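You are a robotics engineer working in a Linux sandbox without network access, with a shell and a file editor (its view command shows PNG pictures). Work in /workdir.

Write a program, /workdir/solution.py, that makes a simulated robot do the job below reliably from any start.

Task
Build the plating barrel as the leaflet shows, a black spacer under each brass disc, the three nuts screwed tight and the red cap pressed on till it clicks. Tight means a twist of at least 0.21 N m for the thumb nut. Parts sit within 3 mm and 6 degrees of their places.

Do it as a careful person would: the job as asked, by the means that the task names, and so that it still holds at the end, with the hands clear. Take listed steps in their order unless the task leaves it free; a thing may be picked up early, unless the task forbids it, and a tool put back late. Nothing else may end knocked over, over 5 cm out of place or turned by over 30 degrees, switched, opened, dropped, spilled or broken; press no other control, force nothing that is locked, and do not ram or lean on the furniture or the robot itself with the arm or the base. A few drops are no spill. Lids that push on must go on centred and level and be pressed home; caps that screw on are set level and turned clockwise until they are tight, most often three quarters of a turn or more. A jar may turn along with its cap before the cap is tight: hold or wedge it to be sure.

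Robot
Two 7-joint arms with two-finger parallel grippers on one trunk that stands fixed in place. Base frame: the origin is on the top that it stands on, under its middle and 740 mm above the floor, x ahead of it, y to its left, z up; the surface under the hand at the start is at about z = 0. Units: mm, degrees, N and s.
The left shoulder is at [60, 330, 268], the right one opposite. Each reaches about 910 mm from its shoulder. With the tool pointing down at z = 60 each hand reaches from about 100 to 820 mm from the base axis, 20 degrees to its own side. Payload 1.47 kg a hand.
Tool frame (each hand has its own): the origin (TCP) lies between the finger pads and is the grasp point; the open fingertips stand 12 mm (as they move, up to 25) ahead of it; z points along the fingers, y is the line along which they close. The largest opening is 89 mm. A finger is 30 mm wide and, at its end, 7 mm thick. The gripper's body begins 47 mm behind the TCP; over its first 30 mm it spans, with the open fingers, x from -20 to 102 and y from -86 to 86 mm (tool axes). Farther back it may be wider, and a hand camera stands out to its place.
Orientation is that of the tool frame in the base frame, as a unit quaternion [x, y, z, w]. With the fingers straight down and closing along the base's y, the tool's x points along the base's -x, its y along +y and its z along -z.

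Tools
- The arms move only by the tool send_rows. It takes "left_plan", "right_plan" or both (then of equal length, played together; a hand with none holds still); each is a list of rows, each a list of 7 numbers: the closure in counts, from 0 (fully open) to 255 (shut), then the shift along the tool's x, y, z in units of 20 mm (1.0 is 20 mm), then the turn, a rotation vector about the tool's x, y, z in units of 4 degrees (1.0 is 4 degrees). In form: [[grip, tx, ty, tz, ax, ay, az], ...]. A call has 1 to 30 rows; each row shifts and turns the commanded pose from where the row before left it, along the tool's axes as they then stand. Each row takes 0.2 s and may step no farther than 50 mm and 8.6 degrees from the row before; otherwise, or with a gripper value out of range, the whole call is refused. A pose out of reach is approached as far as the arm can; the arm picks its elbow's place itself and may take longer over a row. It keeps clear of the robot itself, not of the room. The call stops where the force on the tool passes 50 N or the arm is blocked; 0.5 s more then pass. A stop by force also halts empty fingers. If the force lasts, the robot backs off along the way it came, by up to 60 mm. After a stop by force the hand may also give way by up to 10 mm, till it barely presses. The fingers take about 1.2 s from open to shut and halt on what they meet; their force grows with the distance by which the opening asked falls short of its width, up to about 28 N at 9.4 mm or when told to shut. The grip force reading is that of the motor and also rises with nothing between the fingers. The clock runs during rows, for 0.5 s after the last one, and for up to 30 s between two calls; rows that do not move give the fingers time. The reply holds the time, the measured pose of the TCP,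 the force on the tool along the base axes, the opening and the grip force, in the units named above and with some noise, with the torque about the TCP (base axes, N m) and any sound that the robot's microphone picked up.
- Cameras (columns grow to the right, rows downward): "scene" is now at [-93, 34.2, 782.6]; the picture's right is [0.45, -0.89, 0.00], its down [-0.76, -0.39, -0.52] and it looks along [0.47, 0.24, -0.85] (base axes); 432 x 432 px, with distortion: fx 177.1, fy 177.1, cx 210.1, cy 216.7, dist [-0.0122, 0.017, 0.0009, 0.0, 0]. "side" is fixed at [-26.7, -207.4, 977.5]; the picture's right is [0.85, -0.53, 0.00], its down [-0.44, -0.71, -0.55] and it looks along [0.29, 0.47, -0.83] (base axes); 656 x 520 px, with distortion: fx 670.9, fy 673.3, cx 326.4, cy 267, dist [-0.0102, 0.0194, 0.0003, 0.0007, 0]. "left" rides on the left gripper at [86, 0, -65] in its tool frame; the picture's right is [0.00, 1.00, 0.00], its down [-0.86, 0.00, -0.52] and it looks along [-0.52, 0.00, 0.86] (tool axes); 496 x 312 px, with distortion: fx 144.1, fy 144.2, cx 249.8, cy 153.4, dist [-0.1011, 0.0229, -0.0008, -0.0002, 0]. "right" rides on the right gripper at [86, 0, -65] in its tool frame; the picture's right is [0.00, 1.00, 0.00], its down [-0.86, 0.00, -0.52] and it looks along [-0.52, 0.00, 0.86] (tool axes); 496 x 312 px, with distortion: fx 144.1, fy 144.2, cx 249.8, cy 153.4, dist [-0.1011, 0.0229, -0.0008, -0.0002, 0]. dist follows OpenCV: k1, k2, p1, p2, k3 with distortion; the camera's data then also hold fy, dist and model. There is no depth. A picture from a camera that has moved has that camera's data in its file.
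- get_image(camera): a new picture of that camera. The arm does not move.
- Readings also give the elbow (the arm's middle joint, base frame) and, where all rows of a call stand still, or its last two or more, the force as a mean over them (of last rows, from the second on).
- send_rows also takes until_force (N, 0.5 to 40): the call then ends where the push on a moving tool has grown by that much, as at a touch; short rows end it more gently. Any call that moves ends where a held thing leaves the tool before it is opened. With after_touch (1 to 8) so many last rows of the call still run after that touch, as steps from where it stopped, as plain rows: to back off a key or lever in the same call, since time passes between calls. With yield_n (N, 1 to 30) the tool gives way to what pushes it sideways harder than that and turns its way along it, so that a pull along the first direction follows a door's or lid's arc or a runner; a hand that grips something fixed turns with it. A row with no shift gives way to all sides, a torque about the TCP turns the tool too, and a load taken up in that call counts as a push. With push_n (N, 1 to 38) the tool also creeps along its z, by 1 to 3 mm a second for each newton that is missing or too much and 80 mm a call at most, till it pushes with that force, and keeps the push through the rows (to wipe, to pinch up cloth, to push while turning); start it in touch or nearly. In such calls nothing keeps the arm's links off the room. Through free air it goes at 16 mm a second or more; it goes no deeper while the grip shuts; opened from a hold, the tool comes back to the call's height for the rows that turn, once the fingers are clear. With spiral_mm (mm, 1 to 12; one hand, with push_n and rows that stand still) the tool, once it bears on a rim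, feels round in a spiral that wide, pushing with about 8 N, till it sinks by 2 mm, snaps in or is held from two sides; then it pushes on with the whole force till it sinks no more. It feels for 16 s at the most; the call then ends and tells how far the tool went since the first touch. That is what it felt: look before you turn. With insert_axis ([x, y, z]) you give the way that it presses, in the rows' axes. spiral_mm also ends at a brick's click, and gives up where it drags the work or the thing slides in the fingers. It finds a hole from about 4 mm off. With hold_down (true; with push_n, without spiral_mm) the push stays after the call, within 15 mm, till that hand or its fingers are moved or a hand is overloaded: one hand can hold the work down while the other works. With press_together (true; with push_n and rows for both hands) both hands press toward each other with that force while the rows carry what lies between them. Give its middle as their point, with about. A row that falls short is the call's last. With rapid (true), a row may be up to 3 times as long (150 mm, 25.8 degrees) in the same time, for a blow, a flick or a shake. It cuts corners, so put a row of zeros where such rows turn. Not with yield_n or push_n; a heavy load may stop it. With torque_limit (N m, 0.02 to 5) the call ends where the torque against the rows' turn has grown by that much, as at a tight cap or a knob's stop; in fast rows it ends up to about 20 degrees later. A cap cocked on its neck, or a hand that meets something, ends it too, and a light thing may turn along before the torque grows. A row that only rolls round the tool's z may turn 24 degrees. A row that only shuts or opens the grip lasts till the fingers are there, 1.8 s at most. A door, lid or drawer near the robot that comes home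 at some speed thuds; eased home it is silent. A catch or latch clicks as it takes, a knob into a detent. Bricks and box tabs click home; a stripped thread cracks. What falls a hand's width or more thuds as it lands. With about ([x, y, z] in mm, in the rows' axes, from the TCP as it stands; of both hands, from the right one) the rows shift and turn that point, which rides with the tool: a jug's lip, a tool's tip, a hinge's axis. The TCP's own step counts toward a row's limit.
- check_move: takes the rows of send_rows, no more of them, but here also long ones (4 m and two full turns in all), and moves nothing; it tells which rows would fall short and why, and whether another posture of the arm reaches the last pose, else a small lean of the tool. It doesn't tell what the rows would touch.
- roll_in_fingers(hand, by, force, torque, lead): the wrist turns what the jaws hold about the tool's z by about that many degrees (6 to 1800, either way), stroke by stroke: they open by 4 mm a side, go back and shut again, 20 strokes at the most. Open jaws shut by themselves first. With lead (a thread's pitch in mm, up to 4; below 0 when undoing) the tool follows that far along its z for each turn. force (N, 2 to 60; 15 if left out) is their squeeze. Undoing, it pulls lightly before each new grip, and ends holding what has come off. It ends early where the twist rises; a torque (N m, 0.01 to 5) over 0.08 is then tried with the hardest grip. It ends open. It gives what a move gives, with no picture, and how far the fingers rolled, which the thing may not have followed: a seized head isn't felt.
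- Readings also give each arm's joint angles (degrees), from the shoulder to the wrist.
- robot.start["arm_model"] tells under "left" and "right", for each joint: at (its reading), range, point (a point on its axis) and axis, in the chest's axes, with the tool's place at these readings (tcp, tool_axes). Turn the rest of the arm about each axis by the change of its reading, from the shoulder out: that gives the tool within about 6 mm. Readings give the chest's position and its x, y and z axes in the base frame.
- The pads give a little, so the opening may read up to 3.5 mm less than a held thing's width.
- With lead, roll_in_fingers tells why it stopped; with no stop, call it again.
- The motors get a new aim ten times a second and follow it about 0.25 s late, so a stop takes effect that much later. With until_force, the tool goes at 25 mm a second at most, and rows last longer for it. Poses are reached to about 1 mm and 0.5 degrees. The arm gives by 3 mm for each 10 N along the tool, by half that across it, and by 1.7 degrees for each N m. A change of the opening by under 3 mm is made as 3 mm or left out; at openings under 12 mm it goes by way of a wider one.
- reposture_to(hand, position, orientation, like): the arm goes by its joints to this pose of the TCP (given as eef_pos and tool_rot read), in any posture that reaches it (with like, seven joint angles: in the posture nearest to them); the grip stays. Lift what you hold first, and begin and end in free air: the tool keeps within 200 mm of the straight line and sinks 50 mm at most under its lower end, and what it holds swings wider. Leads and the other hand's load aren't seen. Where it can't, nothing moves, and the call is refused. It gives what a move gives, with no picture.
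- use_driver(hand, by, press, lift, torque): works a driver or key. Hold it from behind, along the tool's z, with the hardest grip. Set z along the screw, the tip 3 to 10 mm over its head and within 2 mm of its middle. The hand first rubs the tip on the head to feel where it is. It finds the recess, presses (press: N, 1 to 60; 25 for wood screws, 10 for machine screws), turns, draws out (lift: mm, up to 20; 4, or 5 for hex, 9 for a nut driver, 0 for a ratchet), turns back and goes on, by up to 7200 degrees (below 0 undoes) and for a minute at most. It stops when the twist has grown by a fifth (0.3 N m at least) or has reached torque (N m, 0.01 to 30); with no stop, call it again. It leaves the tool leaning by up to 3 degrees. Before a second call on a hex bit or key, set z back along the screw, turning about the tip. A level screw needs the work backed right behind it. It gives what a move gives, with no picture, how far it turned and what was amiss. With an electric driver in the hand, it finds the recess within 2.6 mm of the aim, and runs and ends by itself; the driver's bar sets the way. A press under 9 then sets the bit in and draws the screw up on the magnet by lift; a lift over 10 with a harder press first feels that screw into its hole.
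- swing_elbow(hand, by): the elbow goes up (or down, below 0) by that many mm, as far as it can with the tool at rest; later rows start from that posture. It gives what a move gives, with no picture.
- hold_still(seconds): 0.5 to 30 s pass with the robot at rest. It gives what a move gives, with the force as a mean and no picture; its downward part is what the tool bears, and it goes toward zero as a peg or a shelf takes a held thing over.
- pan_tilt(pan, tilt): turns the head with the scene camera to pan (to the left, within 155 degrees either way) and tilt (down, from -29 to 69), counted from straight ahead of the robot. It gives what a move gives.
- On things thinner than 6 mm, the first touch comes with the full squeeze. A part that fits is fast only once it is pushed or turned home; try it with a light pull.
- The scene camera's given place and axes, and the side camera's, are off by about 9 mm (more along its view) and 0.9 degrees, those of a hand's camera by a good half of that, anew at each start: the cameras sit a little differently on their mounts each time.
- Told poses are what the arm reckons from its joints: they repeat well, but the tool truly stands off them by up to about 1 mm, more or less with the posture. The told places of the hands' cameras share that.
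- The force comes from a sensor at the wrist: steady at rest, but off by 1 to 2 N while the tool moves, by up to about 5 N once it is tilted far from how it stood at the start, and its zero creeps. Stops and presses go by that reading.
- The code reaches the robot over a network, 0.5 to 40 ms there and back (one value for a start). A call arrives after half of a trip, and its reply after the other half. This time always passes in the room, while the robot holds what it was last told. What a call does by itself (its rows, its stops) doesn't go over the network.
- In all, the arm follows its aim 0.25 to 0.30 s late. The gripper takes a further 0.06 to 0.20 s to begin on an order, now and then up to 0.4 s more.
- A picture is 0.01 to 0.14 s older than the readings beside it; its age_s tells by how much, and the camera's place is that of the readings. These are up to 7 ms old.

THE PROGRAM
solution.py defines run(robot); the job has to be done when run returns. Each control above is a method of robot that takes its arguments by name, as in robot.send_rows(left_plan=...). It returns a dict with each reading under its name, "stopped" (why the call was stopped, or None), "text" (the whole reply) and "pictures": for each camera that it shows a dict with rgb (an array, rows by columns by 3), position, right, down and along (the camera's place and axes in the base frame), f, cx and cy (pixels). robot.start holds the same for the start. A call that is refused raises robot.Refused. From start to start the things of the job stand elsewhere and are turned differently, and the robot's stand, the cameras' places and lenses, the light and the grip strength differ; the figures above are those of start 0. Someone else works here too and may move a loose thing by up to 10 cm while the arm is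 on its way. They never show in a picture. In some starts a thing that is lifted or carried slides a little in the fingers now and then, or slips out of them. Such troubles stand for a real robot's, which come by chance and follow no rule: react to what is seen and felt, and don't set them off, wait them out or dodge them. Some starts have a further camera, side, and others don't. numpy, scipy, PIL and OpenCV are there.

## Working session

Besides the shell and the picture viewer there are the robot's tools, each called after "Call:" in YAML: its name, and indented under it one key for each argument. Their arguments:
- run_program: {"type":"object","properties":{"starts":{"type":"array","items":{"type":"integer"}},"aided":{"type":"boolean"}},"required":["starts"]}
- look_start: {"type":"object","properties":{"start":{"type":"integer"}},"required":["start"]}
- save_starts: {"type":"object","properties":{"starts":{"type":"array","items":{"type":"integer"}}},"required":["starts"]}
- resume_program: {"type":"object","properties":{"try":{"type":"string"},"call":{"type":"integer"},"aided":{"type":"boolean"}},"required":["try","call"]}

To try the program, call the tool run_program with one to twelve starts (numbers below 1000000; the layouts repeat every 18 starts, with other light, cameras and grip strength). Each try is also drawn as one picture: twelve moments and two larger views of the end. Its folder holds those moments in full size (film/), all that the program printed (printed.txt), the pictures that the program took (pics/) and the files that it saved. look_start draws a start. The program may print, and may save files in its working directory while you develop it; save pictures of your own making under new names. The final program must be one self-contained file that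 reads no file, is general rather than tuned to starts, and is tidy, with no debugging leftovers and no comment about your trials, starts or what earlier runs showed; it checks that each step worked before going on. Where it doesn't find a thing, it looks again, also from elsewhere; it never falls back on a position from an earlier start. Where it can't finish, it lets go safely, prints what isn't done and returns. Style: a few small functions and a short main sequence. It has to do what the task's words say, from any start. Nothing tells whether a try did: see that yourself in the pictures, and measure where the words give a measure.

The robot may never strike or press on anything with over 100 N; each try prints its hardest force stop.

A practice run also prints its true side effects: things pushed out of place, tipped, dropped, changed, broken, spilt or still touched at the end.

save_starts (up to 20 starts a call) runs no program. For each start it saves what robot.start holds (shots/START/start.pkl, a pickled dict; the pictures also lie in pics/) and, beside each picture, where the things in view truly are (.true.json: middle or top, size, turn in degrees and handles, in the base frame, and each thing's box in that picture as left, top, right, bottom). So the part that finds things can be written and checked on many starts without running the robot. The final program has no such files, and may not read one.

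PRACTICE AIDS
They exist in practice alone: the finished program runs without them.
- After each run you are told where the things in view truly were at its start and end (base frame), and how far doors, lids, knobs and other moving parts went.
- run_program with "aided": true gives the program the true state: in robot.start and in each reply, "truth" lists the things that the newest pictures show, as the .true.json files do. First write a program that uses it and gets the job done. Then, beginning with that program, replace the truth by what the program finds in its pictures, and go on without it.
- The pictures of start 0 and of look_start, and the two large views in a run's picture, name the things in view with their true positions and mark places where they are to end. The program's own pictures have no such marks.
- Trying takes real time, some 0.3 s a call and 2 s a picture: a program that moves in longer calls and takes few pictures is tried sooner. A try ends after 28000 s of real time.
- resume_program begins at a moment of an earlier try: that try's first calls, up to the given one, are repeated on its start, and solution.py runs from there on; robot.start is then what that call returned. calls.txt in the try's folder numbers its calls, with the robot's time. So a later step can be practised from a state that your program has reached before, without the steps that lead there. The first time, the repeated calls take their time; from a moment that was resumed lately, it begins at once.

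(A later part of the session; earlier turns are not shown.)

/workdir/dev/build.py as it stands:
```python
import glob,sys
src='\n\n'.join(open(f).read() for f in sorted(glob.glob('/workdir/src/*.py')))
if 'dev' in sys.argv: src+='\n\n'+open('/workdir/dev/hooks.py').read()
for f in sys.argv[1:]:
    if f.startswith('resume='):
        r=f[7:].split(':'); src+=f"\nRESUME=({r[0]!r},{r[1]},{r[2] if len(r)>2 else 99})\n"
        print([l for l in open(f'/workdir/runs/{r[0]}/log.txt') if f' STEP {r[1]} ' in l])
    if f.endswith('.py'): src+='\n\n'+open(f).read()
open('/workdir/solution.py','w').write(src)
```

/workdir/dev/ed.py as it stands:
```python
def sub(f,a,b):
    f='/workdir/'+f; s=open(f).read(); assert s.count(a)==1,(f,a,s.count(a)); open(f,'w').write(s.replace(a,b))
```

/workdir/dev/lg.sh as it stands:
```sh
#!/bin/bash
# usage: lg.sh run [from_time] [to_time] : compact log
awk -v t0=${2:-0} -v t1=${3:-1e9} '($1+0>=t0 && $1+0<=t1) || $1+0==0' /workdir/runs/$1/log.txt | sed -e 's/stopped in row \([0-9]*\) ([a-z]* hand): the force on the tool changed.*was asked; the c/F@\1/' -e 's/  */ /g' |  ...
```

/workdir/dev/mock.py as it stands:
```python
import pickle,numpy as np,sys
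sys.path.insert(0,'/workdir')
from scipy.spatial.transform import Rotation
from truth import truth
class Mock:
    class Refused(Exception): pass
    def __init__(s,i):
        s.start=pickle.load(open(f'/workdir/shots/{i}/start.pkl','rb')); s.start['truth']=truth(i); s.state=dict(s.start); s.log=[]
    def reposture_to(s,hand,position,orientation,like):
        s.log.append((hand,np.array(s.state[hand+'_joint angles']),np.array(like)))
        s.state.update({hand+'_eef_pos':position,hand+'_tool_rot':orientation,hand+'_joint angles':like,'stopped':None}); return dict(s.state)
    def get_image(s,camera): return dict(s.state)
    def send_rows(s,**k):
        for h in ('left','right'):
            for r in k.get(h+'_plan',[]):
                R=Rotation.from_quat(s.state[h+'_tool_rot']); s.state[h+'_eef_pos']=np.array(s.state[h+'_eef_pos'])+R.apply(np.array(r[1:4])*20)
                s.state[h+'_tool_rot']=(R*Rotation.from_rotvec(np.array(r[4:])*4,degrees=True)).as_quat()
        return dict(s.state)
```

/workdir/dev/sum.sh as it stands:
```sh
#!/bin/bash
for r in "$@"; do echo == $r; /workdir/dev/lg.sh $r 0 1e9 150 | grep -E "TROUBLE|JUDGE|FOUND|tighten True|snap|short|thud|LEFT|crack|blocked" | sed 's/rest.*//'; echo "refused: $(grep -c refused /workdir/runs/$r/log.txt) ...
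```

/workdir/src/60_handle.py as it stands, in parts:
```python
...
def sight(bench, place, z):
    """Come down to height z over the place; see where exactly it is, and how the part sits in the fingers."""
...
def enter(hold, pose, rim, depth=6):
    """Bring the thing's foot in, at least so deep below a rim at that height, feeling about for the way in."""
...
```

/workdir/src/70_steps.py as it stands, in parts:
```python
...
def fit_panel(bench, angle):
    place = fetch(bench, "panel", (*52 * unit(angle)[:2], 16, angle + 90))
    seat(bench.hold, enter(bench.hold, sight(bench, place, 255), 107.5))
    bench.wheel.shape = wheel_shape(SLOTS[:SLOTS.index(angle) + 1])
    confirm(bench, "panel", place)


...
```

```bash
cd /workdir; dev/lg.sh 039_start37 207 452 170 | grep -v -E "^ *0.0|scan|offset" | uniq -c | cut -c1-150; awk '$1>=216 && $1<=236' runs/039_start37/moves.txt | sed 's/  */ /g' | cut -c1-150;  awk '$1>=309 && $1<=322' runs/039_start37/moves.txt | sed 's/  */ /g' | cut -c1-150; sed -n 1,40p dev/t43.py
```

```text
      1  207.4 #140 shows disc pic31 0.53+0.73 dz -1.1 true None
      1  207.4 #140 STEP 4 thread spacer 54
      1  216.4 #144 hover spacer l [184 294 0] h=90 lean=-50 cost=17.9
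      1  219.3 #147 locate spacer pic32 moved [-0.9 0.4 0. ] score 0.93 support 1.00 
      1  227.1 #152 held spacer 17.8
     12  227.1 #152 refused reposture_to it found no way there; nothing moved
      1  227.1 #152 TROUBLE neither hand can get there ['fetch', 'set_aside', 'g', 'hover']
      1  227.1 #152 refused reposture_to it found no way there; nothing moved
      1  234.2 #154 hover spacer l [360 482 0] h=120 lean=-50 cost=10.3
      1  250.8 #163 hover spacer l [360 482 0] h=30 lean=0 cost=0.1
      1  252.7 #165 locate spacer pic33 moved [-0.9 -1.2 0. ] score 0.95 support 0.68 
      1  260.1 #170 held spacer 17.8
      1  261.4 #172 hover spacer l [315 316 78] h=-6 lean=0 cost=0.1
      1  262.6 #174 locate wheel pic34 moved [ 0.3 -0.1 -0.2] score 0.52 support 0.50 
      1  274.8 #183 shows spacer pic35 0.67+0.66 dz 2.1 true None
      1  274.8 #183 STEP 5 thread disc 70
      1  280.6 #187 hover disc l [302 52 18] h=-90 lean=0 cost=0.8
      1  282.6 #189 locate disc pic36 moved [ 0. -0.2 0. ] score 0.51 support 0.63 
      1  290.0 #194 held disc 35.9
      1  292.4 #196 hover disc l [316 315 78] h=-7 lean=0 cost=0.1
      1  293.6 #198 locate wheel pic37 moved [-0.2 0.1 0.2] score 0.47 support 0.49 
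      1  306.4 #207 shows disc pic38 0.50+0.58 dz -0.6 true None
      1  306.4 #207 STEP 6 thread spacer 78
      1  309.8 #211 hover rod l [316 316 2] h=-7 lean=0 cost=0.1
      1  310.9 #213 locate wheel pic39 moved [ 0.1 -0.1 -0. ] score 0.52 support 0.51 
      1  330.0 #225 FOUND wheel [340. 333.5 0. 100. ] true None
      1  336.0 #228 hover spacer l [196 336 0] h=75 lean=35 cost=18.9
      1  338.0 #230 locate spacer pic43 moved [-0.2 -0.3 0. ] score 0.96 support 0.59 
      1  345.0 #235 TROUBLE the spacer is not where it should be ['fetch', 'g', 'pick', '__init__']
      2  383.2 #263 TROUBLE neither hand can get there ['close_views', 'approach', 'g', 'hover']
      1  398.0 #268 hover spacer l [196 424 0] h=0 lean=20 cost=7.6
      1  400.0 #270 JUDGE spacer [196 424 0 0] pics[57] -> spacer [195.4 422.3 0. 0. ] 0.92 true None
      1  403.9 #274 hover spacer l [195 422 0] h=0 lean=20 cost=19.4
      1  405.9 #276 locate spacer pic58 moved [ 0.2 -0.2 0. ] score 0.92 support 0.91 
      1  413.5 #281 held spacer 17.8
      1  416.0 #283 hover spacer l [360 482 0] h=30 lean=20 cost=1.4
      1  427.9 #292 hover spacer l [360 482 0] h=30 lean=0 cost=0.1
      1  429.9 #294 locate spacer pic59 moved [0. 1.3 0. ] score 0.95 support 0.86 
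      1  437.3 #299 held spacer 17.8
      1  438.6 #301 hover spacer l [340 333 78] h=-5 lean=0 cost=0.1
      1  439.7 #303 locate wheel pic60 moved [-0.9 -1.1 -0.9] score 0.50 support 0.50 
      1  451.6 #312 shows spacer pic61 0.67+0.56 dz 1.4 true None
      1  451.6 #312 STEP 7 thread disc 94
 216.4 #143 repo l [184.2 284.2 290.3] F [ 0. -0.2 0.1] T [0.0, 0.0, -0.02] op 31.8 0.2 
 218.2 #145 send l [183.1 283.9 119.5] F [-0.1 -0.5 0.1] T [0.03, 0.01, -0.02] op 31.8 0.0 
 219.3 #146 send l [184.4 239.9 66.2] F [-0.1 0.1 0.4] T [-0.05, -0.01, -0.03] op 31.8 0.1 
 220.9 #148 send l [182.9 284.3 59.9] F [-0.5 -0.4 0.4] T [-0.01, -0.05, -0.07] op 31.8 0.1 
 222.6 #149 send l [183.5 283.9 29.8] F [ 0.2 -0.3 0.1] T [0.01, 0.02, 0.01] op 31.8 0.1 {'until_force': 6} 
 224.0 #150 send l [183.4 284.2 29.7] F [-0.1 -0.2 -0.1] T [0.03, -0.01, -0.03] op 17.8 27.6 
 225.3 #151 send l [183. 284.2 59.5] F [0. 0.3 0.1] T [-0.05, 0.0, -0.03] op 17.8 28.1 
 227.1 #152 send l [182.9 285.1 290.7] F [-0.1 0.4 -0.2] T [-0.02, -0.02, -0.04] op 17.8 28.2 
 234.2 #153 repo l [365.3 474. 289.6] F [ 0. -0.4 -0.7] T [0.09, 0.03, -0.04] op 17.8 28.3 
 309.0 #209 send l [316.2 316.9 289.5] F [ 0.2 -0.2 0.4] T [0.02, 0.04, -0.02] op 45.5 0.0 
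 309.8 #210 repo l [316.1 316.9 289.5] F [ 0.2 -0.1 0.4] T [0.0, 0.05, -0.01] op 45.5 0.0 
 310.9 #212 send l [315.7 315.6 215. ] F [0. 0.2 0.1] T [-0.03, 0.02, -0.01] op 45.5 0.0 
 312.8 #214 send l [316.2 315.7 156.7] F [-0.3 -0.5 0.3] T [0.07, -0.03, -0.01] op 45.5 0.1 
 314.5 #215 send l [316.7 315.6 130.9] F [-0.1 -0.3 0.5] T [0.04, 0.0, -0.01] op 45.5 0.1 {'until_force': 6} 
 316.1 #216 send l [316.6 315.6 130.8] F [-0.2 -0.7 0.4] T [0.01, 0.01, -0.01] op 10.0 28.1 
 319.0 #217 send l [346.9 332.8 131.4] F [-1.3 -2.2 0.7] T [-0.11, 0.15, 0.0] op 10.0 27.8 {'until_force': 8} 
 320.3 #218 send l [347.4 333. 130.6] F [-0.1 -0.6 0.5] T [0.07, 0.0, 0.0] op 44.0 0.0 
 321.7 #219 send l [347.3 333.1 289.8] F [-0.5 -0.4 0.4] T [0.05, -0.05, -0.01] op 44.0 0.0 
from lib import *
from mock import Mock
Mock.check_move=lambda s,**k:{'text':''}
def locate(*a,**k): pass
def locate_panel(*a,**k): pass
Arm.look=lambda s:None
def fingers(s,o): s.grip=255.; s.robot.state[s.side+'_opening']=s.opening=o or B.plan.thing.kind.width
Arm.fingers=fingers
_h=hover
def hover(b,o,*a):
    p=_h(b,o,*a); print('   hover',p.thing.name,p.arm.side,p.thing.pose,p.heading%360,p.lean,round(p.cost,1),p.pos); return p
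def seek(b,t):
    if t not in b.things: b.things.append(t)
    print('  seek',t.name,t.pose)
import lib; lib.seek=seek; lib.hover=hover; lib.locate=locate; lib.locate_panel=locate_panel
for run,i in (('034_start4',4),('034_start8',8)):
  R=recs(run)
  for name in ('lying spacer','upturned nut','upturned cap','upturned bush','lying panel','lying rod'):
    B=b=Bench(Mock(i)); b.things=[Thing(n,p) for n,p in R[20].things]; b.wheel=b.named('wheel')[0]; b.rod_hole=b.named('tray')[0].at(-84,62,9)
    base=name.split()[-1]; old=b.named(base)[0]; b.things.remove(old)
    sp=next(free_spots(b,'bush',old.pose[:3])); t=Thing(name,[*sp.pose[:3],70]); print(run,name,t.pose); t0=time.time()
    try: recover(b,t)
    except Trouble as e: print('TROUBLE',e)
    print('  time',round(time.time()-t0,1))
```

```bash
cd /workdir; python3 - <<'EOF'
import sys; sys.path.insert(0,'/workdir/dev')
from ed import sub
sub('src/70_steps.py',"enter(bench.hold, sight(bench, place, 255), 107.5))","enter(bench.hold, sight(bench, place, 255), 107.5, 12))")
EOF
python3 dev/build.py dev
```

```text
(no output)
```

Call:
run_program:
  starts: [20,21,22,24,25,26,27,29,31,33,34,36]

```text
start 20: the program ran to its end; ended at 1228 s after 815 calls; force stops 0; side effects: none; picture: runs/040_start20/film.png
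truly, at the start (base frame, mm): barrel gear wheel middle [308.0, 171.0, 65.0], turned -89.0 degrees; punched panel middle [230.0, 310.0, 53.0], turned -90.0 degrees; punched panel middle [264.0, 310.0, 53.0], turned -90.0 degrees; punched panel middle [298.0, 310.0, 53.0], turned -90.0 degrees; punched panel middle [332.0, 310.0, 53.0], turned -90.0 degrees; punched panel middle [366.0, 310.0, 53.0], turned -90.0 degrees; punched panel middle [400.0, 310.0, 53.0], turned -90.0 degrees; contact rod middle [387.0, -49.0, 74.0], turned -94.0 degrees; spacer middle [410.0, 58.0, 8.0], turned 163.0 degrees; contact disc middle [163.0, 238.0, 4.0], turned -114.0 degrees; spacer middle [192.0, 36.0, 8.0], turned 2.0 degrees; contact disc middle [146.0, 60.0, 4.0], turned 120.0 degrees; spacer middle [175.0, 159.0, 8.0], turned -74.0 degrees; contact disc middle [317.0, -156.0, 22.0], turned -94.0 degrees; end plate middle [328.0, 487.0, 12.0], turned 26.0 degrees; bearing bush middle [425.0, 112.0, 11.0], turned 95.0 degrees
truly, at the end (base frame, mm): barrel gear wheel middle [310.0, 171.0, 65.0], turned -91.0 degrees; punched panel middle [258.0, 171.0, 61.0], turned -91.0 degrees; punched panel middle [285.0, 216.0, 61.0], turned 29.0 degrees; punched panel middle [283.0, 126.0, 61.0], turned -31.0 degrees; punched panel middle [335.0, 125.0, 61.0], turned 29.0 degrees; punched panel middle [362.0, 170.0, 61.0], turned -91.0 degrees; punched panel middle [337.0, 215.0, 61.0], turned -31.0 degrees; contact rod middle [310.0, 170.0, 82.0], turned -78.0 degrees; spacer middle [311.0, 170.0, 62.0], turned -157.0 degrees; contact disc middle [311.0, 170.0, 98.0], turned -56.0 degrees; spacer middle [310.0, 170.0, 38.0], turned 22.0 degrees; contact disc middle [311.0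, 170.0, 74.0], turned 180.0 degrees; spacer middle [311.0, 170.0, 86.0], turned 29.0 degrees; contact disc middle [311.0, 171.0, 50.0], turned -66.0 degrees; end plate middle [310.0, 170.0, 119.0], turned -91.0 degrees; bearing bush middle [311.0, 170.0, 130.0], turned 91.0 degrees
Trouble: the disc is not where it should be.
The plating barrel is built.

start 21: the program ran to its end; ended at 1138 s after 764 calls; force stops 0; side effects: none; picture: runs/040_start21/film.png
truly, at the start (base frame, mm): barrel gear wheel middle [278.0, 36.0, 65.0], turned -88.0 degrees; punched panel middle [190.0, 251.0, 53.0], turned -107.0 degrees; punched panel middle [222.0, 241.0, 53.0], turned -107.0 degrees; punched panel middle [255.0, 231.0, 53.0], turned -107.0 degrees; punched panel middle [287.0, 221.0, 53.0], turned -107.0 degrees; punched panel middle [320.0, 211.0, 53.0], turned -107.0 degrees; punched panel middle [352.0, 201.0, 53.0], turned -107.0 degrees; contact rod middle [380.0, -170.0, 74.0], turned -101.0 degrees; spacer middle [396.0, -33.0, 8.0], turned 174.0 degrees; contact disc middle [465.0, -294.0, 4.0], turned -76.0 degrees; spacer middle [163.0, 44.0, 8.0], turned 34.0 degrees; contact disc middle [147.0, -177.0, 4.0], turned 19.0 degrees; spacer middle [236.0, -256.0, 26.0], turned -101.0 degrees; contact disc middle [409.0, 31.0, 4.0], turned -171.0 degrees; end plate middle [317.0, 432.0, 12.0], turned -47.0 degrees; bearing bush middle [498.0, -182.0, 11.0], turned 174.0 degrees
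truly, at the end (base frame, mm): barrel gear wheel middle [278.0, 37.0, 65.0], turned -89.0 degrees; punched panel middle [303.0, 82.0, 61.0], turned -29.0 degrees; punched panel middle [330.0, 37.0, 61.0], turned -89.0 degrees; punched panel middle [251.0, 81.0, 61.0], turned -149.0 degrees; punched panel middle [226.0, 36.0, 61.0], turned -89.0 degrees; punched panel middle [253.0, -9.0, 61.0], turned 151.0 degrees; punched panel middle [305.0, -8.0, 61.0], turned -149.0 degrees; contact rod middle [278.0, 37.0, 82.0], turned -103.0 degrees; spacer middle [278.0, 36.0, 38.0], turned -168.0 degrees; contact disc middle [278.0, 37.0, 50.0], turned -18.0 degrees; spacer middle [277.0, 37.0, 86.0], turned -63.0 degrees; contact disc middle [277.0, 37.0, 98.0], turned 19.0 degrees; spacer middle [278.0, 36.0, 62.0], turned -89.0 degrees; contact disc middle [277.0, 36.0, 74.0], turned -153.0 degrees; end plate middle [278.0, 37.0, 119.0], turned -89.0 degrees; bearing bush middle [278.0, 37.0, 130.0], turned -123.0 degrees
The plating barrel is built.

start 22: the program ran to its end; ended at 453 s after 322 calls; force stops 0; side effects: none; picture: runs/040_start22/film.png
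truly, at the start (base frame, mm): barrel gear wheel middle [290.0, 40.0, 65.0], turned -90.0 degrees; punched panel middle [172.0, 209.0, 53.0], turned -84.0 degrees; punched panel middle [206.0, 212.0, 53.0], turned -84.0 degrees; punched panel middle [240.0, 216.0, 53.0], turned -84.0 degrees; punched panel middle [274.0, 220.0, 53.0], turned -84.0 degrees; punched panel middle [308.0, 223.0, 53.0], turned -84.0 degrees; punched panel middle [341.0, 227.0, 53.0], turned -84.0 degrees; contact rod middle [374.0, -138.0, 74.0], turned -92.0 degrees; spacer middle [131.0, 39.0, 8.0], turned 73.0 degrees; contact disc middle [421.0, -45.0, 4.0], turned 73.0 degrees; spacer middle [184.0, -26.0, 8.0], turned 159.0 degrees; contact disc middle [459.0, -311.0, 4.0], turned -21.0 degrees; spacer middle [246.0, -246.0, 26.0], turned -92.0 degrees; contact disc middle [308.0, -248.0, 22.0], turned -92.0 degrees; end plate middle [273.0, 399.0, 12.0], turned 63.0 degrees; bearing bush middle [94.0, -33.0, 11.0], turned 124.0 degrees
truly, at the end (base frame, mm): barrel gear wheel middle [290.0, 40.0, 65.0], turned -90.0 degrees; punched panel middle [172.0, 209.0, 53.0], turned -84.0 degrees; punched panel middle [206.0, 212.0, 53.0], turned -84.0 degrees; punched panel middle [240.0, 216.0, 53.0], turned -84.0 degrees; punched panel middle [274.0, 220.0, 53.0], turned -84.0 degrees; punched panel middle [308.0, 223.0, 53.0], turned -84.0 degrees; punched panel middle [341.0, 227.0, 53.0], turned -84.0 degrees; contact rod middle [462.0, 246.0, 9.0], turned -163.0 degrees; spacer middle [131.0, 39.0, 8.0], turned 73.0 degrees; contact disc middle [423.0, -45.0, 4.0], turned 72.0 degrees; spacer middle [184.0, -26.0, 8.0], turned 159.0 degrees; contact disc middle [459.0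, -311.0, 4.0], turned -21.0 degrees; spacer middle [246.0, -246.0, 26.0], turned -92.0 degrees; contact disc middle [308.0, -248.0, 22.0], turned -92.0 degrees; end plate middle [273.0, 399.0, 12.0], turned 63.0 degrees; bearing bush middle [94.0, -33.0, 11.0], turned 124.0 degrees
Trouble: the rod will not go in.
Trouble: the rod will not go in.
Trouble: the rod will not go in.
Trouble: the rod is not where it should be.
Trouble: the right arm does not get down far enough.
Trouble: the right arm does not get down far enough.
Trouble: the right arm does not get down far enough.
Trouble: the right arm does not get down far enough.
Stopped because the right arm does not get down far enough. Not done: rod, spacer 1, disc 1, spacer 2, disc 2, spacer 3, disc 3, panel 1, panel 2, panel 3, panel 4, panel 5, panel 6, end plate, nut 1, nut 2, nut 3, bush, cap, putting the barrel back.

start 24: the program ran to its end; ended at 683 s after 494 calls; force stops 0; side effects: none; picture: runs/040_start24/film.png
truly, at the start (base frame, mm): barrel gear wheel middle [245.0, 95.0, 65.0], turned -93.0 degrees; punched panel middle [181.0, 251.0, 53.0], turned -86.0 degrees; punched panel middle [215.0, 253.0, 53.0], turned -86.0 degrees; punched panel middle [249.0, 256.0, 53.0], turned -86.0 degrees; punched panel middle [282.0, 258.0, 53.0], turned -86.0 degrees; punched panel middle [316.0, 261.0, 53.0], turned -86.0 degrees; punched panel middle [350.0, 264.0, 53.0], turned -86.0 degrees; contact rod middle [318.0, -89.0, 74.0], turned -91.0 degrees; spacer middle [104.0, -81.0, 8.0], turned 108.0 degrees; contact disc middle [423.0, -180.0, 4.0], turned -142.0 degrees; spacer middle [101.0, 145.0, 8.0], turned 155.0 degrees; contact disc middle [256.0, -145.0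, 22.0], turned -91.0 degrees; spacer middle [97.0, -224.0, 8.0], turned -26.0 degrees; contact disc middle [383.0, 15.0, 4.0], turned 115.0 degrees; end plate middle [360.0, 472.0, 12.0], turned -62.0 degrees; bearing bush middle [391.0, -84.0, 11.0], turned -157.0 degrees
truly, at the end (base frame, mm): barrel gear wheel middle [244.0, 91.0, 65.0], turned -91.0 degrees; punched panel middle [270.0, 135.0, 61.0], turned -31.0 degrees; punched panel middle [296.0, 90.0, 61.0], turned -91.0 degrees; punched panel middle [219.0, 136.0, 61.0], turned -151.0 degrees; punched panel middle [191.0, 92.0, 61.0], turned -91.0 degrees; punched panel middle [217.0, 46.0, 61.0], turned -31.0 degrees; punched panel middle [269.0, 45.0, 61.0], turned 29.0 degrees; contact rod middle [244.0, 90.0, 82.0], turned -77.0 degrees; spacer middle [243.0, 90.0, 38.0], turned 127.0 degrees; contact disc middle [243.0, 91.0, 98.0], turned -97.0 degrees; spacer middle [244.0, 90.0, 62.0], turned -179.0 degrees; contact disc middle [244.0, 90.0, 74.0], turned -61.0 degrees; contact disc middle [243.0, 90.0, 50.0], turned 116.0 degrees; end plate middle [243.0, 90.0, 119.0], turned -91.0 degrees; bearing bush middle [391.0, -84.0, 11.0], turned -157.0 degrees; thumb nut middle [192.0, -256.0, 26.0], turned -91.0 degrees
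Trouble: the plate is not where it should be.
Trouble: the wheel is not where it should be.
Stopped because the wheel is nowhere to be seen. Not done: end plate, nut 1, nut 2, nut 3, bush, cap, putting the barrel back.

start 25: the program ran to its end; ended at 470 s after 326 calls; force stops 0; side effects: none; picture: runs/040_start25/film.png
truly, at the start (base frame, mm): barrel gear wheel middle [194.0, 47.0, 65.0], turned 119.0 degrees; punched panel middle [244.0, 208.0, 53.0], turned -87.0 degrees; punched panel middle [278.0, 209.0, 53.0], turned -87.0 degrees; punched panel middle [312.0, 211.0, 53.0], turned -87.0 degrees; punched panel middle [345.0, 213.0, 53.0], turned -87.0 degrees; punched panel middle [379.0, 215.0, 53.0], turned -87.0 degrees; punched panel middle [413.0, 217.0, 53.0], turned -87.0 degrees; contact rod middle [363.0, -121.0, 74.0], turned -93.0 degrees; spacer middle [425.0, -156.0, 8.0], turned 99.0 degrees; contact disc middle [414.0, -18.0, 4.0], turned -111.0 degrees; spacer middle [152.0, -127.0, 8.0], turned -9.0 degrees; contact disc middle [476.0, -247.0, 4.0], turned 152.0 degrees; spacer middle [426.0, -94.0, 8.0], turned -163.0 degrees; contact disc middle [461.0, -310.0, 4.0], turned -132.0 degrees; end plate middle [364.0, 376.0, 12.0], turned 57.0 degrees; bearing bush middle [150.0, -221.0, 11.0], turned -3.0 degrees
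truly, at the end (base frame, mm): barrel gear wheel middle [194.0, 47.0, 65.0], turned 119.0 degrees; punched panel middle [244.0, 208.0, 53.0], turned -87.0 degrees; punched panel middle [278.0, 209.0, 53.0], turned -87.0 degrees; punched panel middle [312.0, 211.0, 53.0], turned -87.0 degrees; punched panel middle [345.0, 213.0, 53.0], turned -87.0 degrees; punched panel middle [379.0, 215.0, 53.0], turned -87.0 degrees; punched panel middle [413.0, 217.0, 53.0], turned -87.0 degrees; contact rod middle [193.0, 47.0, 82.0], turned -91.0 degrees; spacer middle [193.0, 48.0, 62.0], turned 178.0 degrees; contact disc middle [193.0, 48.0, 50.0], turned -78.0 degrees; spacer middle [194.0, 47.0, 38.0], turned -18.0 degrees; contact disc middle [679.0, -299.0, 4.0], turned 1.0 degrees; spacer middle [426.0, -94.0, 8.0], turned -163.0 degrees; contact disc middle [458.0, -305.0, 4.0], turned -127.0 degrees; end plate middle [364.0, 376.0, 12.0], turned 57.0 degrees; bearing bush middle [150.0, -221.0, 11.0], turned -3.0 degrees
Trouble: the disc is not where it should be.
Trouble: the disc is not where it should be.
Trouble: the disc is not where it should be.
Stopped because the disc is nowhere to be seen. Not done: disc 2, spacer 3, disc 3, panel 1, panel 2, panel 3, panel 4, panel 5, panel 6, end plate, nut 1, nut 2, nut 3, bush, cap, putting the barrel back.

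start 26: the program ran to its end; ended at 993 s after 549 calls; force stops 0; side effects: none; picture: runs/040_start26/film.png
truly, at the start (base frame, mm): barrel gear wheel middle [280.0, 144.0, 65.0], turned 6.0 degrees; punched panel middle [231.0, 290.0, 53.0], turned -86.0 degrees; punched panel middle [265.0, 293.0, 53.0], turned -86.0 degrees; punched panel middle [299.0, 295.0, 53.0], turned -86.0 degrees; punched panel middle [333.0, 298.0, 53.0], turned -86.0 degrees; punched panel middle [367.0, 300.0, 53.0], turned -86.0 degrees; punched panel middle [401.0, 303.0, 53.0], turned -86.0 degrees; contact rod middle [297.0, -29.0, 74.0], turned -76.0 degrees; spacer middle [423.0, -45.0, 8.0], turned -100.0 degrees; contact disc middle [142.0, 157.0, 4.0], turned -131.0 degrees; spacer middle [439.0, -143.0, 8.0], turned 55.0 degrees; contact disc middle [250.0, -99.0, 22.0], turned -76.0 degrees; spacer middle [428.0, 47.0, 8.0], turned -172.0 degrees; contact disc middle [263.0, -153.0, 22.0], turned -76.0 degrees; end plate middle [508.0, 462.0, 12.0], turned -44.0 degrees; bearing bush middle [310.0, -84.0, 17.0], turned -76.0 degrees
truly, at the end (base frame, mm): barrel gear wheel middle [280.0, 143.0, 65.0], turned 6.0 degrees; punched panel middle [232.0, 164.0, 61.0], turned -114.0 degrees; punched panel middle [275.0, 195.0, 61.0], turned 6.0 degrees; punched panel middle [376.0, 234.0, 3.0], turned -85.0 degrees; punched panel middle [333.0, 299.0, 53.0], turned -86.0 degrees; punched panel middle [366.0, 300.0, 53.0], turned -86.0 degrees; punched panel middle [400.0, 303.0, 53.0], turned -86.0 degrees; contact rod middle [280.0, 143.0, 82.0], turned -52.0 degrees; spacer middle [280.0, 143.0, 38.0], turned -69.0 degrees; contact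 disc middle [280.0, 143.0, 98.0], turned 148.0 degrees; spacer middle [280.0, 143.0, 86.0], turned 92.0 degrees; contact disc middle [280.0, 143.0, 74.0], turned -85.0 degrees; spacer middle [280.0, 143.0, 62.0], turned 173.0 degrees; contact disc middle [281.0, 144.0, 50.0], turned -40.0 degrees; end plate middle [508.0, 462.0, 12.0], turned -44.0 degrees; bearing bush middle [310.0, -84.0, 17.0], turned -76.0 degrees
Trouble: the left arm does not get down far enough.
Trouble: the left arm does not get down far enough.
Trouble: the panel is not where it should be.
Trouble: neither hand can get there.
Trouble: neither hand can get there.
Trouble: neither hand can get there.
Trouble: neither hand can get there.
Trouble: neither hand can get there.
Trouble: neither hand can get there.
Trouble: neither hand can get there.
Stopped because neither hand can get there. Not done: panel 3, panel 4, panel 5, panel 6, end plate, nut 1, nut 2, nut 3, bush, cap, putting the barrel back.

start 27: the program ran to its end; ended at 1040 s after 719 calls; force stops 0; side effects: none; picture: runs/040_start27/film.png
truly, at the start (base frame, mm): barrel gear wheel middle [241.0, 252.0, 65.0], turned 95.0 degrees; punched panel middle [180.0, 413.0, 53.0], turned -84.0 degrees; punched panel middle [213.0, 416.0, 53.0], turned -84.0 degrees; punched panel middle [247.0, 420.0, 53.0], turned -84.0 degrees; punched panel middle [281.0, 423.0, 53.0], turned -84.0 degrees; punched panel middle [315.0, 427.0, 53.0], turned -84.0 degrees; punched panel middle [349.0, 430.0, 53.0], turned -84.0 degrees; contact rod middle [352.0, 52.0, 74.0], turned -90.0 degrees; spacer middle [443.0, 82.0, 8.0], turned -35.0 degrees; contact disc middle [151.0, 94.0, 4.0], turned 55.0 degrees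; spacer middle [137.0, 36.0, 8.0], turned 5.0 degrees; contact disc middle [432.0, 128.0, 4.0], turned 94.0 degrees; spacer middle [229.0, -61.0, 26.0], turned -90.0 degrees; contact disc middle [380.0, 219.0, 4.0], turned 82.0 degrees; end plate middle [310.0, 610.0, 12.0], turned -114.0 degrees; bearing bush middle [335.0, 127.0, 11.0], turned 99.0 degrees
truly, at the end (base frame, mm): barrel gear wheel middle [250.0, 255.0, 65.0], turned 84.0 degrees; punched panel middle [198.0, 259.0, 61.0], turned 84.0 degrees; punched panel middle [272.0, 208.0, 61.0], turned -156.0 degrees; punched panel middle [220.0, 213.0, 61.0], turned 144.0 degrees; punched panel middle [302.0, 250.0, 61.0], turned 84.0 degrees; punched panel middle [280.0, 297.0, 61.0], turned 145.0 degrees; punched panel middle [228.0, 302.0, 61.0], turned -155.0 degrees; contact rod middle [250.0, 255.0, 82.0], turned -75.0 degrees; spacer middle [250.0, 255.0, 86.0], turned 19.0 degrees; contact disc middle [250.0, 255.0, 74.0], turned 79.0 degrees; spacer middle [250.0, 255.0, 38.0], turned 51.0 degrees; contact disc middle [250.0, 255.0, 98.0], turned 104.0 degrees; spacer middle [250.0, 255.0, 62.0], turned -69.0 degrees; contact disc middle [250.0, 255.0, 50.0], turned 64.0 degrees; end plate middle [250.0, 255.0, 119.0], turned -156.0 degrees; bearing bush middle [250.0, 255.0, 130.0], turned 148.0 degrees
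The plating barrel is built.

start 29: the program ran to its end; ended at 1141 s after 768 calls; force stops 0; side effects: none; picture: runs/040_start29/film.png
truly, at the start (base frame, mm): barrel gear wheel middle [223.0, 48.0, 65.0], turned 1.0 degrees; punched panel middle [266.0, 217.0, 53.0], turned -92.0 degrees; punched panel middle [300.0, 215.0, 53.0], turned -92.0 degrees; punched panel middle [334.0, 214.0, 53.0], turned -92.0 degrees; punched panel middle [368.0, 212.0, 53.0], turned -92.0 degrees; punched panel middle [402.0, 211.0, 53.0], turned -92.0 degrees; punched panel middle [436.0, 210.0, 53.0], turned -92.0 degrees; contact rod middle [367.0, -126.0, 74.0], turned -90.0 degrees; spacer middle [432.0, -63.0, 8.0], turned 135.0 degrees; contact disc middle [475.0, -230.0, 4.0], turned -145.0 degrees; spacer middle [352.0, -389.0, 8.0], turned -149.0 degrees; contact disc middle [350.0, -52.0, 4.0], turned -165.0 degrees; spacer middle [149.0, -248.0, 8.0], turned -172.0 degrees; contact disc middle [305.0, -238.0, 22.0], turned -90.0 degrees; end plate middle [322.0, 412.0, 12.0], turned -78.0 degrees; bearing bush middle [429.0, 81.0, 11.0], turned -157.0 degrees
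truly, at the end (base frame, mm): barrel gear wheel middle [224.0, 48.0, 65.0], turned 1.0 degrees; punched panel middle [223.0, 100.0, 61.0], turned -179.0 degrees; punched panel middle [178.0, 73.0, 61.0], turned -118.0 degrees; punched panel middle [180.0, 21.0, 61.0], turned -59.0 degrees; punched panel middle [225.0, -4.0, 61.0], turned -179.0 degrees; punched panel middle [270.0, 23.0, 61.0], turned -119.0 degrees; punched panel middle [269.0, 75.0, 61.0], turned -59.0 degrees; contact rod middle [224.0, 48.0, 82.0], turned -89.0 degrees; spacer middle [224.0, 48.0, 38.0], turned 123.0 degrees; contact disc middle [225.0, 48.0, 98.0], turned -83.0 degrees; spacer middle [224.0, 48.0, 62.0], turned -89.0 degrees; contact disc middle [224.0, 48.0, 50.0], turned -143.0 degrees; spacer middle [225.0, 48.0, 86.0], turned 140.0 degrees; contact disc middle [225.0, 48.0, 74.0], turned -40.0 degrees; end plate middle [223.0, 48.0, 119.0], turned -119.0 degrees; bearing bush middle [224.0, 48.0, 130.0], turned 169.0 degrees
The plating barrel is built.

start 31: the program ran to its end; ended at 1124 s after 757 calls; force stops 0; side effects: none; picture: runs/040_start31/film.png
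truly, at the start (base frame, mm): barrel gear wheel middle [211.0, -166.0, 65.0], turned 89.0 degrees; punched panel middle [136.0, 39.0, 53.0], turned -110.0 degrees; punched panel middle [168.0, 27.0, 53.0], turned -110.0 degrees; punched panel middle [200.0, 16.0, 53.0], turned -110.0 degrees; punched panel middle [232.0, 4.0, 53.0], turned -110.0 degrees; punched panel middle [264.0, -8.0, 53.0], turned -110.0 degrees; punched panel middle [296.0, -19.0, 53.0], turned -110.0 degrees; contact rod middle [360.0, -334.0, 74.0], turned -92.0 degrees; spacer middle [407.0, -62.0, 8.0], turned 72.0 degrees; contact disc middle [145.0, -489.0, 4.0], turned 87.0 degrees; spacer middle [361.0, -119.0, 8.0], turned 10.0 degrees; contact disc middle [433.0, -330.0, 4.0], turned -6.0 degrees; spacer middle [396.0, -176.0, 8.0], turned 130.0 degrees; contact disc middle [363.0, -243.0, 4.0], turned 14.0 degrees; end plate middle [465.0, 174.0, 12.0], turned -179.0 degrees; bearing bush middle [427.0, -113.0, 11.0], turned 113.0 degrees
truly, at the end (base frame, mm): barrel gear wheel middle [212.0, -165.0, 65.0], turned 85.0 degrees; punched panel middle [181.0, -208.0, 61.0], turned 145.0 degrees; punched panel middle [160.0, -161.0, 61.0], turned -95.0 degrees; punched panel middle [234.0, -213.0, 61.0], turned -155.0 degrees; punched panel middle [264.0, -170.0, 61.0], turned -95.0 degrees; punched panel middle [242.0, -123.0, 61.0], turned 145.0 degrees; punched panel middle [190.0, -118.0, 61.0], turned -155.0 degrees; contact rod middle [212.0, -165.0, 82.0], turned -52.0 degrees; spacer middle [212.0, -165.0, 86.0], turned 37.0 degrees; contact disc middle [212.0, -166.0, 98.0], turned -174.0 degrees; spacer middle [212.0, -165.0, 38.0], turned 23.0 degrees; contact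 disc middle [212.0, -166.0, 50.0], turned 34.0 degrees; spacer middle [212.0, -166.0, 62.0], turned 139.0 degrees; contact disc middle [212.0, -166.0, 74.0], turned 50.0 degrees; end plate middle [212.0, -166.0, 119.0], turned 85.0 degrees; bearing bush middle [212.0, -165.0, 130.0], turned 119.0 degrees
The plating barrel is built.

start 33: the program ran to its end; ended at 879 s after 638 calls; force stops 0; side effects: none; picture: runs/040_start33/film.png
truly, at the start (base frame, mm): barrel gear wheel middle [265.0, 252.0, 65.0], turned -106.0 degrees; punched panel middle [217.0, 425.0, 53.0], turned -93.0 degrees; punched panel middle [251.0, 424.0, 53.0], turned -93.0 degrees; punched panel middle [285.0, 422.0, 53.0], turned -93.0 degrees; punched panel middle [319.0, 420.0, 53.0], turned -93.0 degrees; punched panel middle [353.0, 418.0, 53.0], turned -93.0 degrees; punched panel middle [386.0, 417.0, 53.0], turned -93.0 degrees; contact rod middle [367.0, 42.0, 74.0], turned -90.0 degrees; spacer middle [134.0, 188.0, 8.0], turned 158.0 degrees; contact disc middle [305.0, 42.0, 22.0], turned -90.0 degrees; spacer middle [426.0, 269.0, 8.0], turned 143.0 degrees; contact disc middle [145.0, 9.0, 4.0], turned 68.0 degrees; spacer middle [387.0, 135.0, 8.0], turned -169.0 degrees; contact disc middle [457.0, -63.0, 4.0], turned 38.0 degrees; end plate middle [232.0, 612.0, 12.0], turned 126.0 degrees; bearing bush middle [525.0, 31.0, 11.0], turned 169.0 degrees
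truly, at the end (base frame, mm): barrel gear wheel middle [265.0, 251.0, 65.0], turned -106.0 degrees; punched panel middle [252.0, 301.0, 61.0], turned -166.0 degrees; punched panel middle [215.0, 265.0, 61.0], turned 74.0 degrees; punched panel middle [228.0, 215.0, 61.0], turned 134.0 degrees; punched panel middle [278.0, 201.0, 61.0], turned -166.0 degrees; punched panel middle [314.0, 237.0, 61.0], turned 74.0 degrees; punched panel middle [301.0, 288.0, 61.0], turned 134.0 degrees; contact rod middle [265.0, 251.0, 82.0], turned 92.0 degrees; spacer middle [265.0, 251.0, 86.0], turned -142.0 degrees; contact disc middle [264.0, 251.0, 74.0], turned -61.0 degrees; spacer middle [264.0, 252.0, 62.0], turned 139.0 degrees; contact disc middle [265.0, 251.0, 50.0], turned 134.0 degrees; spacer middle [265.0, 251.0, 38.0], turned -168.0 degrees; contact disc middle [265.0, 251.0, 98.0], turned 65.0 degrees; end plate middle [265.0, 251.0, 119.0], turned 14.0 degrees; bearing bush middle [525.0, 31.0, 11.0], turned 169.0 degrees
Trouble: the rod is not where it should be.
Trouble: the plate is not where it should be.
Trouble: the wheel is not where it should be.
Stopped because the wheel is nowhere to be seen. Not done: end plate, nut 1, nut 2, nut 3, bush, cap, putting the barrel back.

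start 34: the program ran to its end; ended at 1365 s after 953 calls; force stops 0; side effects: none; picture: runs/040_start34/film.png
truly, at the start (base frame, mm): barrel gear wheel middle [290.0, 40.0, 65.0], turned -90.0 degrees; punched panel middle [143.0, 225.0, 53.0], turned -93.0 degrees; punched panel middle [177.0, 224.0, 53.0], turned -93.0 degrees; punched panel middle [211.0, 222.0, 53.0], turned -93.0 degrees; punched panel middle [245.0, 221.0, 53.0], turned -93.0 degrees; punched panel middle [279.0, 219.0, 53.0], turned -93.0 degrees; punched panel middle [313.0, 218.0, 53.0], turned -93.0 degrees; contact rod middle [363.0, -128.0, 74.0], turned -90.0 degrees; spacer middle [346.0, 145.0, 8.0], turned -176.0 degrees; contact disc middle [438.0, 45.0, 4.0], turned 170.0 degrees; spacer middle [164.0, 90.0, 8.0], turned 102.0 degrees; contact disc middle [301.0, -184.0, 22.0], turned -90.0 degrees; spacer middle [155.0, -235.0, 8.0], turned 58.0 degrees; contact disc middle [302.0, -240.0, 22.0], turned -90.0 degrees; end plate middle [381.0, 394.0, 12.0], turned 70.0 degrees; bearing bush middle [123.0, -43.0, 11.0], turned 37.0 degrees
truly, at the end (base frame, mm): barrel gear wheel middle [293.0, 45.0, 65.0], turned -93.0 degrees; punched panel middle [321.0, 89.0, 61.0], turned 147.0 degrees; punched panel middle [345.0, 42.0, 61.0], turned -94.0 degrees; punched panel middle [317.0, -1.0, 61.0], turned -153.0 degrees; punched panel middle [270.0, 92.0, 61.0], turned -153.0 degrees; punched panel middle [241.0, 48.0, 61.0], turned -93.0 degrees; punched panel middle [265.0, 2.0, 61.0], turned 147.0 degrees; contact rod middle [293.0, 45.0, 82.0], turned -80.0 degrees; spacer middle [294.0, 45.0, 86.0], turned 108.0 degrees; contact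 disc middle [294.0, 45.0, 50.0], turned 155.0 degrees; spacer middle [293.0, 45.0, 38.0], turned 134.0 degrees; contact disc middle [293.0, 45.0, 74.0], turned -90.0 degrees; spacer middle [294.0, 45.0, 62.0], turned 68.0 degrees; contact disc middle [294.0, 45.0, 98.0], turned -47.0 degrees; end plate middle [293.0, 45.0, 119.0], turned -93.0 degrees; bearing bush middle [293.0, 45.0, 130.0], turned -14.0 degrees
Trouble: the panel will not go in.
Trouble: the panel will not go in.
Trouble: the plate will not go home.
The plating barrel is built.

start 36: the program ran to its end; ended at 603 s after 366 calls; force stops 0; side effects: none; picture: runs/040_start36/film.png
truly, at the start (base frame, mm): barrel gear wheel middle [300.0, 238.0, 65.0], turned -91.0 degrees; punched panel middle [197.0, 415.0, 53.0], turned -77.0 degrees; punched panel middle [230.0, 423.0, 53.0], turned -77.0 degrees; punched panel middle [263.0, 431.0, 53.0], turned -77.0 degrees; punched panel middle [296.0, 438.0, 53.0], turned -77.0 degrees; punched panel middle [329.0, 446.0, 53.0], turned -77.0 degrees; punched panel middle [362.0, 454.0, 53.0], turned -77.0 degrees; contact rod middle [350.0, 55.0, 74.0], turned -90.0 degrees; spacer middle [432.0, 322.0, 8.0], turned -93.0 degrees; contact disc middle [429.0, 268.0, 4.0], turned -123.0 degrees; spacer middle [447.0, 171.0, 8.0], turned 116.0 degrees; contact disc middle [288.0, -1.0, 22.0], turned -90.0 degrees; spacer middle [170.0, 223.0, 8.0], turned -7.0 degrees; contact disc middle [288.0, -57.0, 22.0], turned -90.0 degrees; end plate middle [237.0, 614.0, 12.0], turned 161.0 degrees; bearing bush middle [161.0, 284.0, 11.0], turned -16.0 degrees
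truly, at the end (base frame, mm): barrel gear wheel middle [300.0, 239.0, 65.0], turned -92.0 degrees; punched panel middle [248.0, 134.0, 3.0], turned -96.0 degrees; punched panel middle [275.0, 285.0, 61.0], turned -152.0 degrees; punched panel middle [263.0, 431.0, 53.0], turned -77.0 degrees; punched panel middle [296.0, 438.0, 53.0], turned -77.0 degrees; punched panel middle [329.0, 446.0, 53.0], turned -77.0 degrees; punched panel middle [362.0, 454.0, 53.0], turned -77.0 degrees; contact rod middle [300.0, 239.0, 82.0], turned -62.0 degrees; spacer middle [301.0, 239.0, 62.0], turned -169.0 degrees; contact disc middle [300.0, 239.0, 98.0], turned -110.0 degrees; spacer middle [300.0, 238.0, 38.0], turned 125.0 degrees; contact disc middle [300.0, 239.0, 74.0], turned -46.0 degrees; spacer middle [300.0, 239.0, 86.0], turned 34.0 degrees; contact disc middle [300.0, 239.0, 50.0], turned -25.0 degrees; end plate middle [237.0, 614.0, 12.0], turned 161.0 degrees; bearing bush middle [161.0, 284.0, 11.0], turned -16.0 degrees
Trouble: the panel is not where it should be.
Trouble: neither hand can get there.
Trouble: neither hand can get there.
Trouble: neither hand can get there.
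Trouble: neither hand can get there.
Trouble: neither hand can get there.
Trouble: neither hand can get there.
Trouble: neither hand can get there.
Stopped because neither hand can get there. Not done: panel 2, panel 3, panel 4, panel 5, panel 6, end plate, nut 1, nut 2, nut 3, bush, cap, putting the barrel back.
```

```bash
cd /workdir; dev/sum.sh 040_start20 040_start21 040_start27 040_start29 040_start31 040_start34 | cut -c1-200
```

```text
== 040_start20
 175.8 #108 TROUBLE the disc is not where it should be ['fetch', 'g', 'pick', '__init__']
 229.8 #145 TROUBLE neither hand can get there ['close_views', 'approach', 'g', 'hover']
 239.1 #151 JUDGE disc [228 86 0 0] pics[42, 43] -> disc [226.4 84.7 0. 0. ] 0.63 true None
 831.5 #569 tighten True 0.22 0.22 0.28 0.20 0.25 0.19 0.22 0.26 0.18 0.22 0.17 0.23 0.30 
 984.1 #656 tighten True 0.11 0.21 0.24 0.23 0.28 0.31 
1126.3 #734 tighten True 0.23 0.27 0.12 0.22 0.19 0.11 0.37 
1221.4 #809 ! l [312.2 169.1 172.1] F [0.8 0.6 0.4] T [-0.07, 0.04, 0.02] op 18.7 snap FORCE
refused: 0
0:0 1:66 2:124 3:157 4:275 5:308 6:365 7:397 8:451 9:483 10:514 11:547 12:579 13:611 14:643 15:675 16:838 17:989 18:1131 19:1197 20:1224 
ro1.22 sp0.90 di1.31 sp1.52 di1.14 sp1.53 di1.07 pa1.27 pa1.52 pa1.86 pa1.61 pa1.48 pa1.78 pl0.92 nu1.66 nu1.42 nu1.68 bu1.65 ca1.48 
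== 040_start21
 745.4 #515 tighten True 0.17 0.26 0.21 0.30 0.24 0.19 0.35 
 913.0 #617 tighten True 0.22 0.28 0.32 
1067.6 #708 tighten True 0.19 0.27 0.39 
1129.6 #757 ! r [277.5 36.7 172.2] F [-0.1 0.1 0.7] T [-0.16, 0.07, -0.02] op 18.7 snap FORCE
refused: 0
0:0 1:64 2:122 3:156 4:195 5:228 6:260 7:316 8:372 9:401 10:431 11:466 12:496 13:531 14:560 15:598 16:754 17:920 18:1072 19:1104 20:1132 
ro1.35 sp1.15 di1.22 sp1.52 di1.15 sp1.35 di1.08 pa1.50 pa1.99 pa1.80 pa1.12 pa1.54 pa1.69 pl0.80 nu1.64 nu1.41 nu1.60 bu1.64 ca1.45 
== 040_start27
 711.5 #516 tighten True 0.19 0.30 0.37 
 840.2 #589 tighten True 0.22 0.21 0.41 0.35 
 969.8 #662 tighten True 0.19 0.33 0.22 0.41 
1032.9 #711 ! l [251.6 255.5 171.9] F [-0.5 0.1 1.7] T [-0.21, -0.14, -0.01] op 18.9 snap FORCE
refused: 2
0:0 1:68 2:125 3:157 4:190 5:221 6:253 7:283 8:314 9:352 10:387 11:417 12:448 13:480 14:509 15:541 16:716 17:845 18:977 19:1008 20:1035 
ro1.24 sp1.35 di1.27 sp1.58 di1.00 sp1.39 di1.02 pa1.69 pa1.68 pa1.85 pa1.83 pa1.51 pa1.92 pl0.85 nu1.74 nu1.50 nu1.88 bu1.67 ca1.42 
== 040_start29
 736.5 #524 tighten True 0.15 0.24 0.27 0.13 0.28 
 882.7 #607 tighten True 0.14 0.24 0.09 0.28 0.17 0.15 0.33 
1061.1 #710 tighten True 0.16 0.28 0.19 0.15 0.19 0.26 0.20 0.29 
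1132.7 #761 ! r [225.5 48.1 171.4] F [-0.6 0.4 1.5] T [-0.03, -0.05, -0.01] op 18.7 snap FORCE
refused: 0
0:0 1:65 2:122 3:154 4:185 5:224 6:256 7:311 8:342 9:377 10:411 11:442 12:473 13:504 14:540 15:577 16:743 17:890 18:1070 19:1103 20:1135 
ro1.14 sp0.92 di1.26 sp1.39 di1.08 sp1.39 di1.10 pa1.02 pa1.83 pa1.45 pa1.50 pa1.85 pa1.47 pl0.84 nu1.72 nu1.45 nu1.59 bu1.52 ca1.35 
== 040_start31
 731.3 #503 tighten True 0.15 0.16 0.24 0.25 0.24 0.27 0.11 0.25 0.22 0.21 0.26 0.22 0.28 
 888.5 #599 tighten True 0.16 0.26 0.20 0.27 0.26 0.24 0.14 0.25 0.18 0.29 
1054.6 #700 tighten True 0.11 0.25 0.23 0.27 0.21 0.23 0.14 0.26 0.21 0.22 0.17 0.09 0.25 0.23 0.24 
1115.7 #749 ! r [ 212.8 -166.2 172.2] F [-0.4 0.9 1.8] T [-0.12, -0.03, 0.0] op 18.8 snap FORCE
refused: 1
0:0 1:66 2:130 3:163 4:195 5:228 6:258 7:289 8:345 9:376 10:406 11:436 12:465 13:496 14:527 15:570 16:739 17:893 18:1060 19:1093 20:1118 
ro1.14 sp0.81 di1.31 sp1.29 di1.09 sp1.29 di1.12 pa1.41 pa1.66 pa1.83 pa1.79 pa1.71 pa1.87 pl0.97 nu1.39 nu1.32 nu1.75 bu1.58 ca1.54 
== 040_start34
 581.5 #416 TROUBLE the panel will not go in ['persist', 'persist', 'fit_panel', 'enter']
 719.1 #536 TROUBLE the panel will not go in ['persist', 'persist', 'fit_panel', 'enter']
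 806.9 #607 TROUBLE the plate will not go home ['persist', 'persist', 'fit_plate', 'seat']
1023.9 #742 tighten True 0.21 0.24 0.24 0.23 0.12 0.07 0.24 0.12 0.24 0.12 0.13 0.22 0.18 0.29 0.12 
1156.2 #818 tighten True 0.14 0.22 0.29 0.10 0.27 
1289.0 #891 tighten True 0.19 0.34 0.15 0.35 
1357.3 #946 ! r [293.3 44. 172.2] F [1. 1.2 1.5] T [-0.04, 0.1, 0.0] op 18.7 snap FORCE
refused: 0
0:0 1:66 2:125 3:158 4:191 5:256 6:288 7:349 8:385 9:416 10:445 11:476 12:511 13:659 14:768 15:856 16:1030 17:1162 18:1293 19:1332 20:1360 
ro1.32 sp1.01 di1.20 sp1.53 di1.19 sp1.37 di1.06 pa1.49 pa1.46 pa1.74 pa1.73 pa1.85 pa1.80 pl0.89 nu1.69 nu1.41 nu1.56 bu1.59 ca1.29 
```

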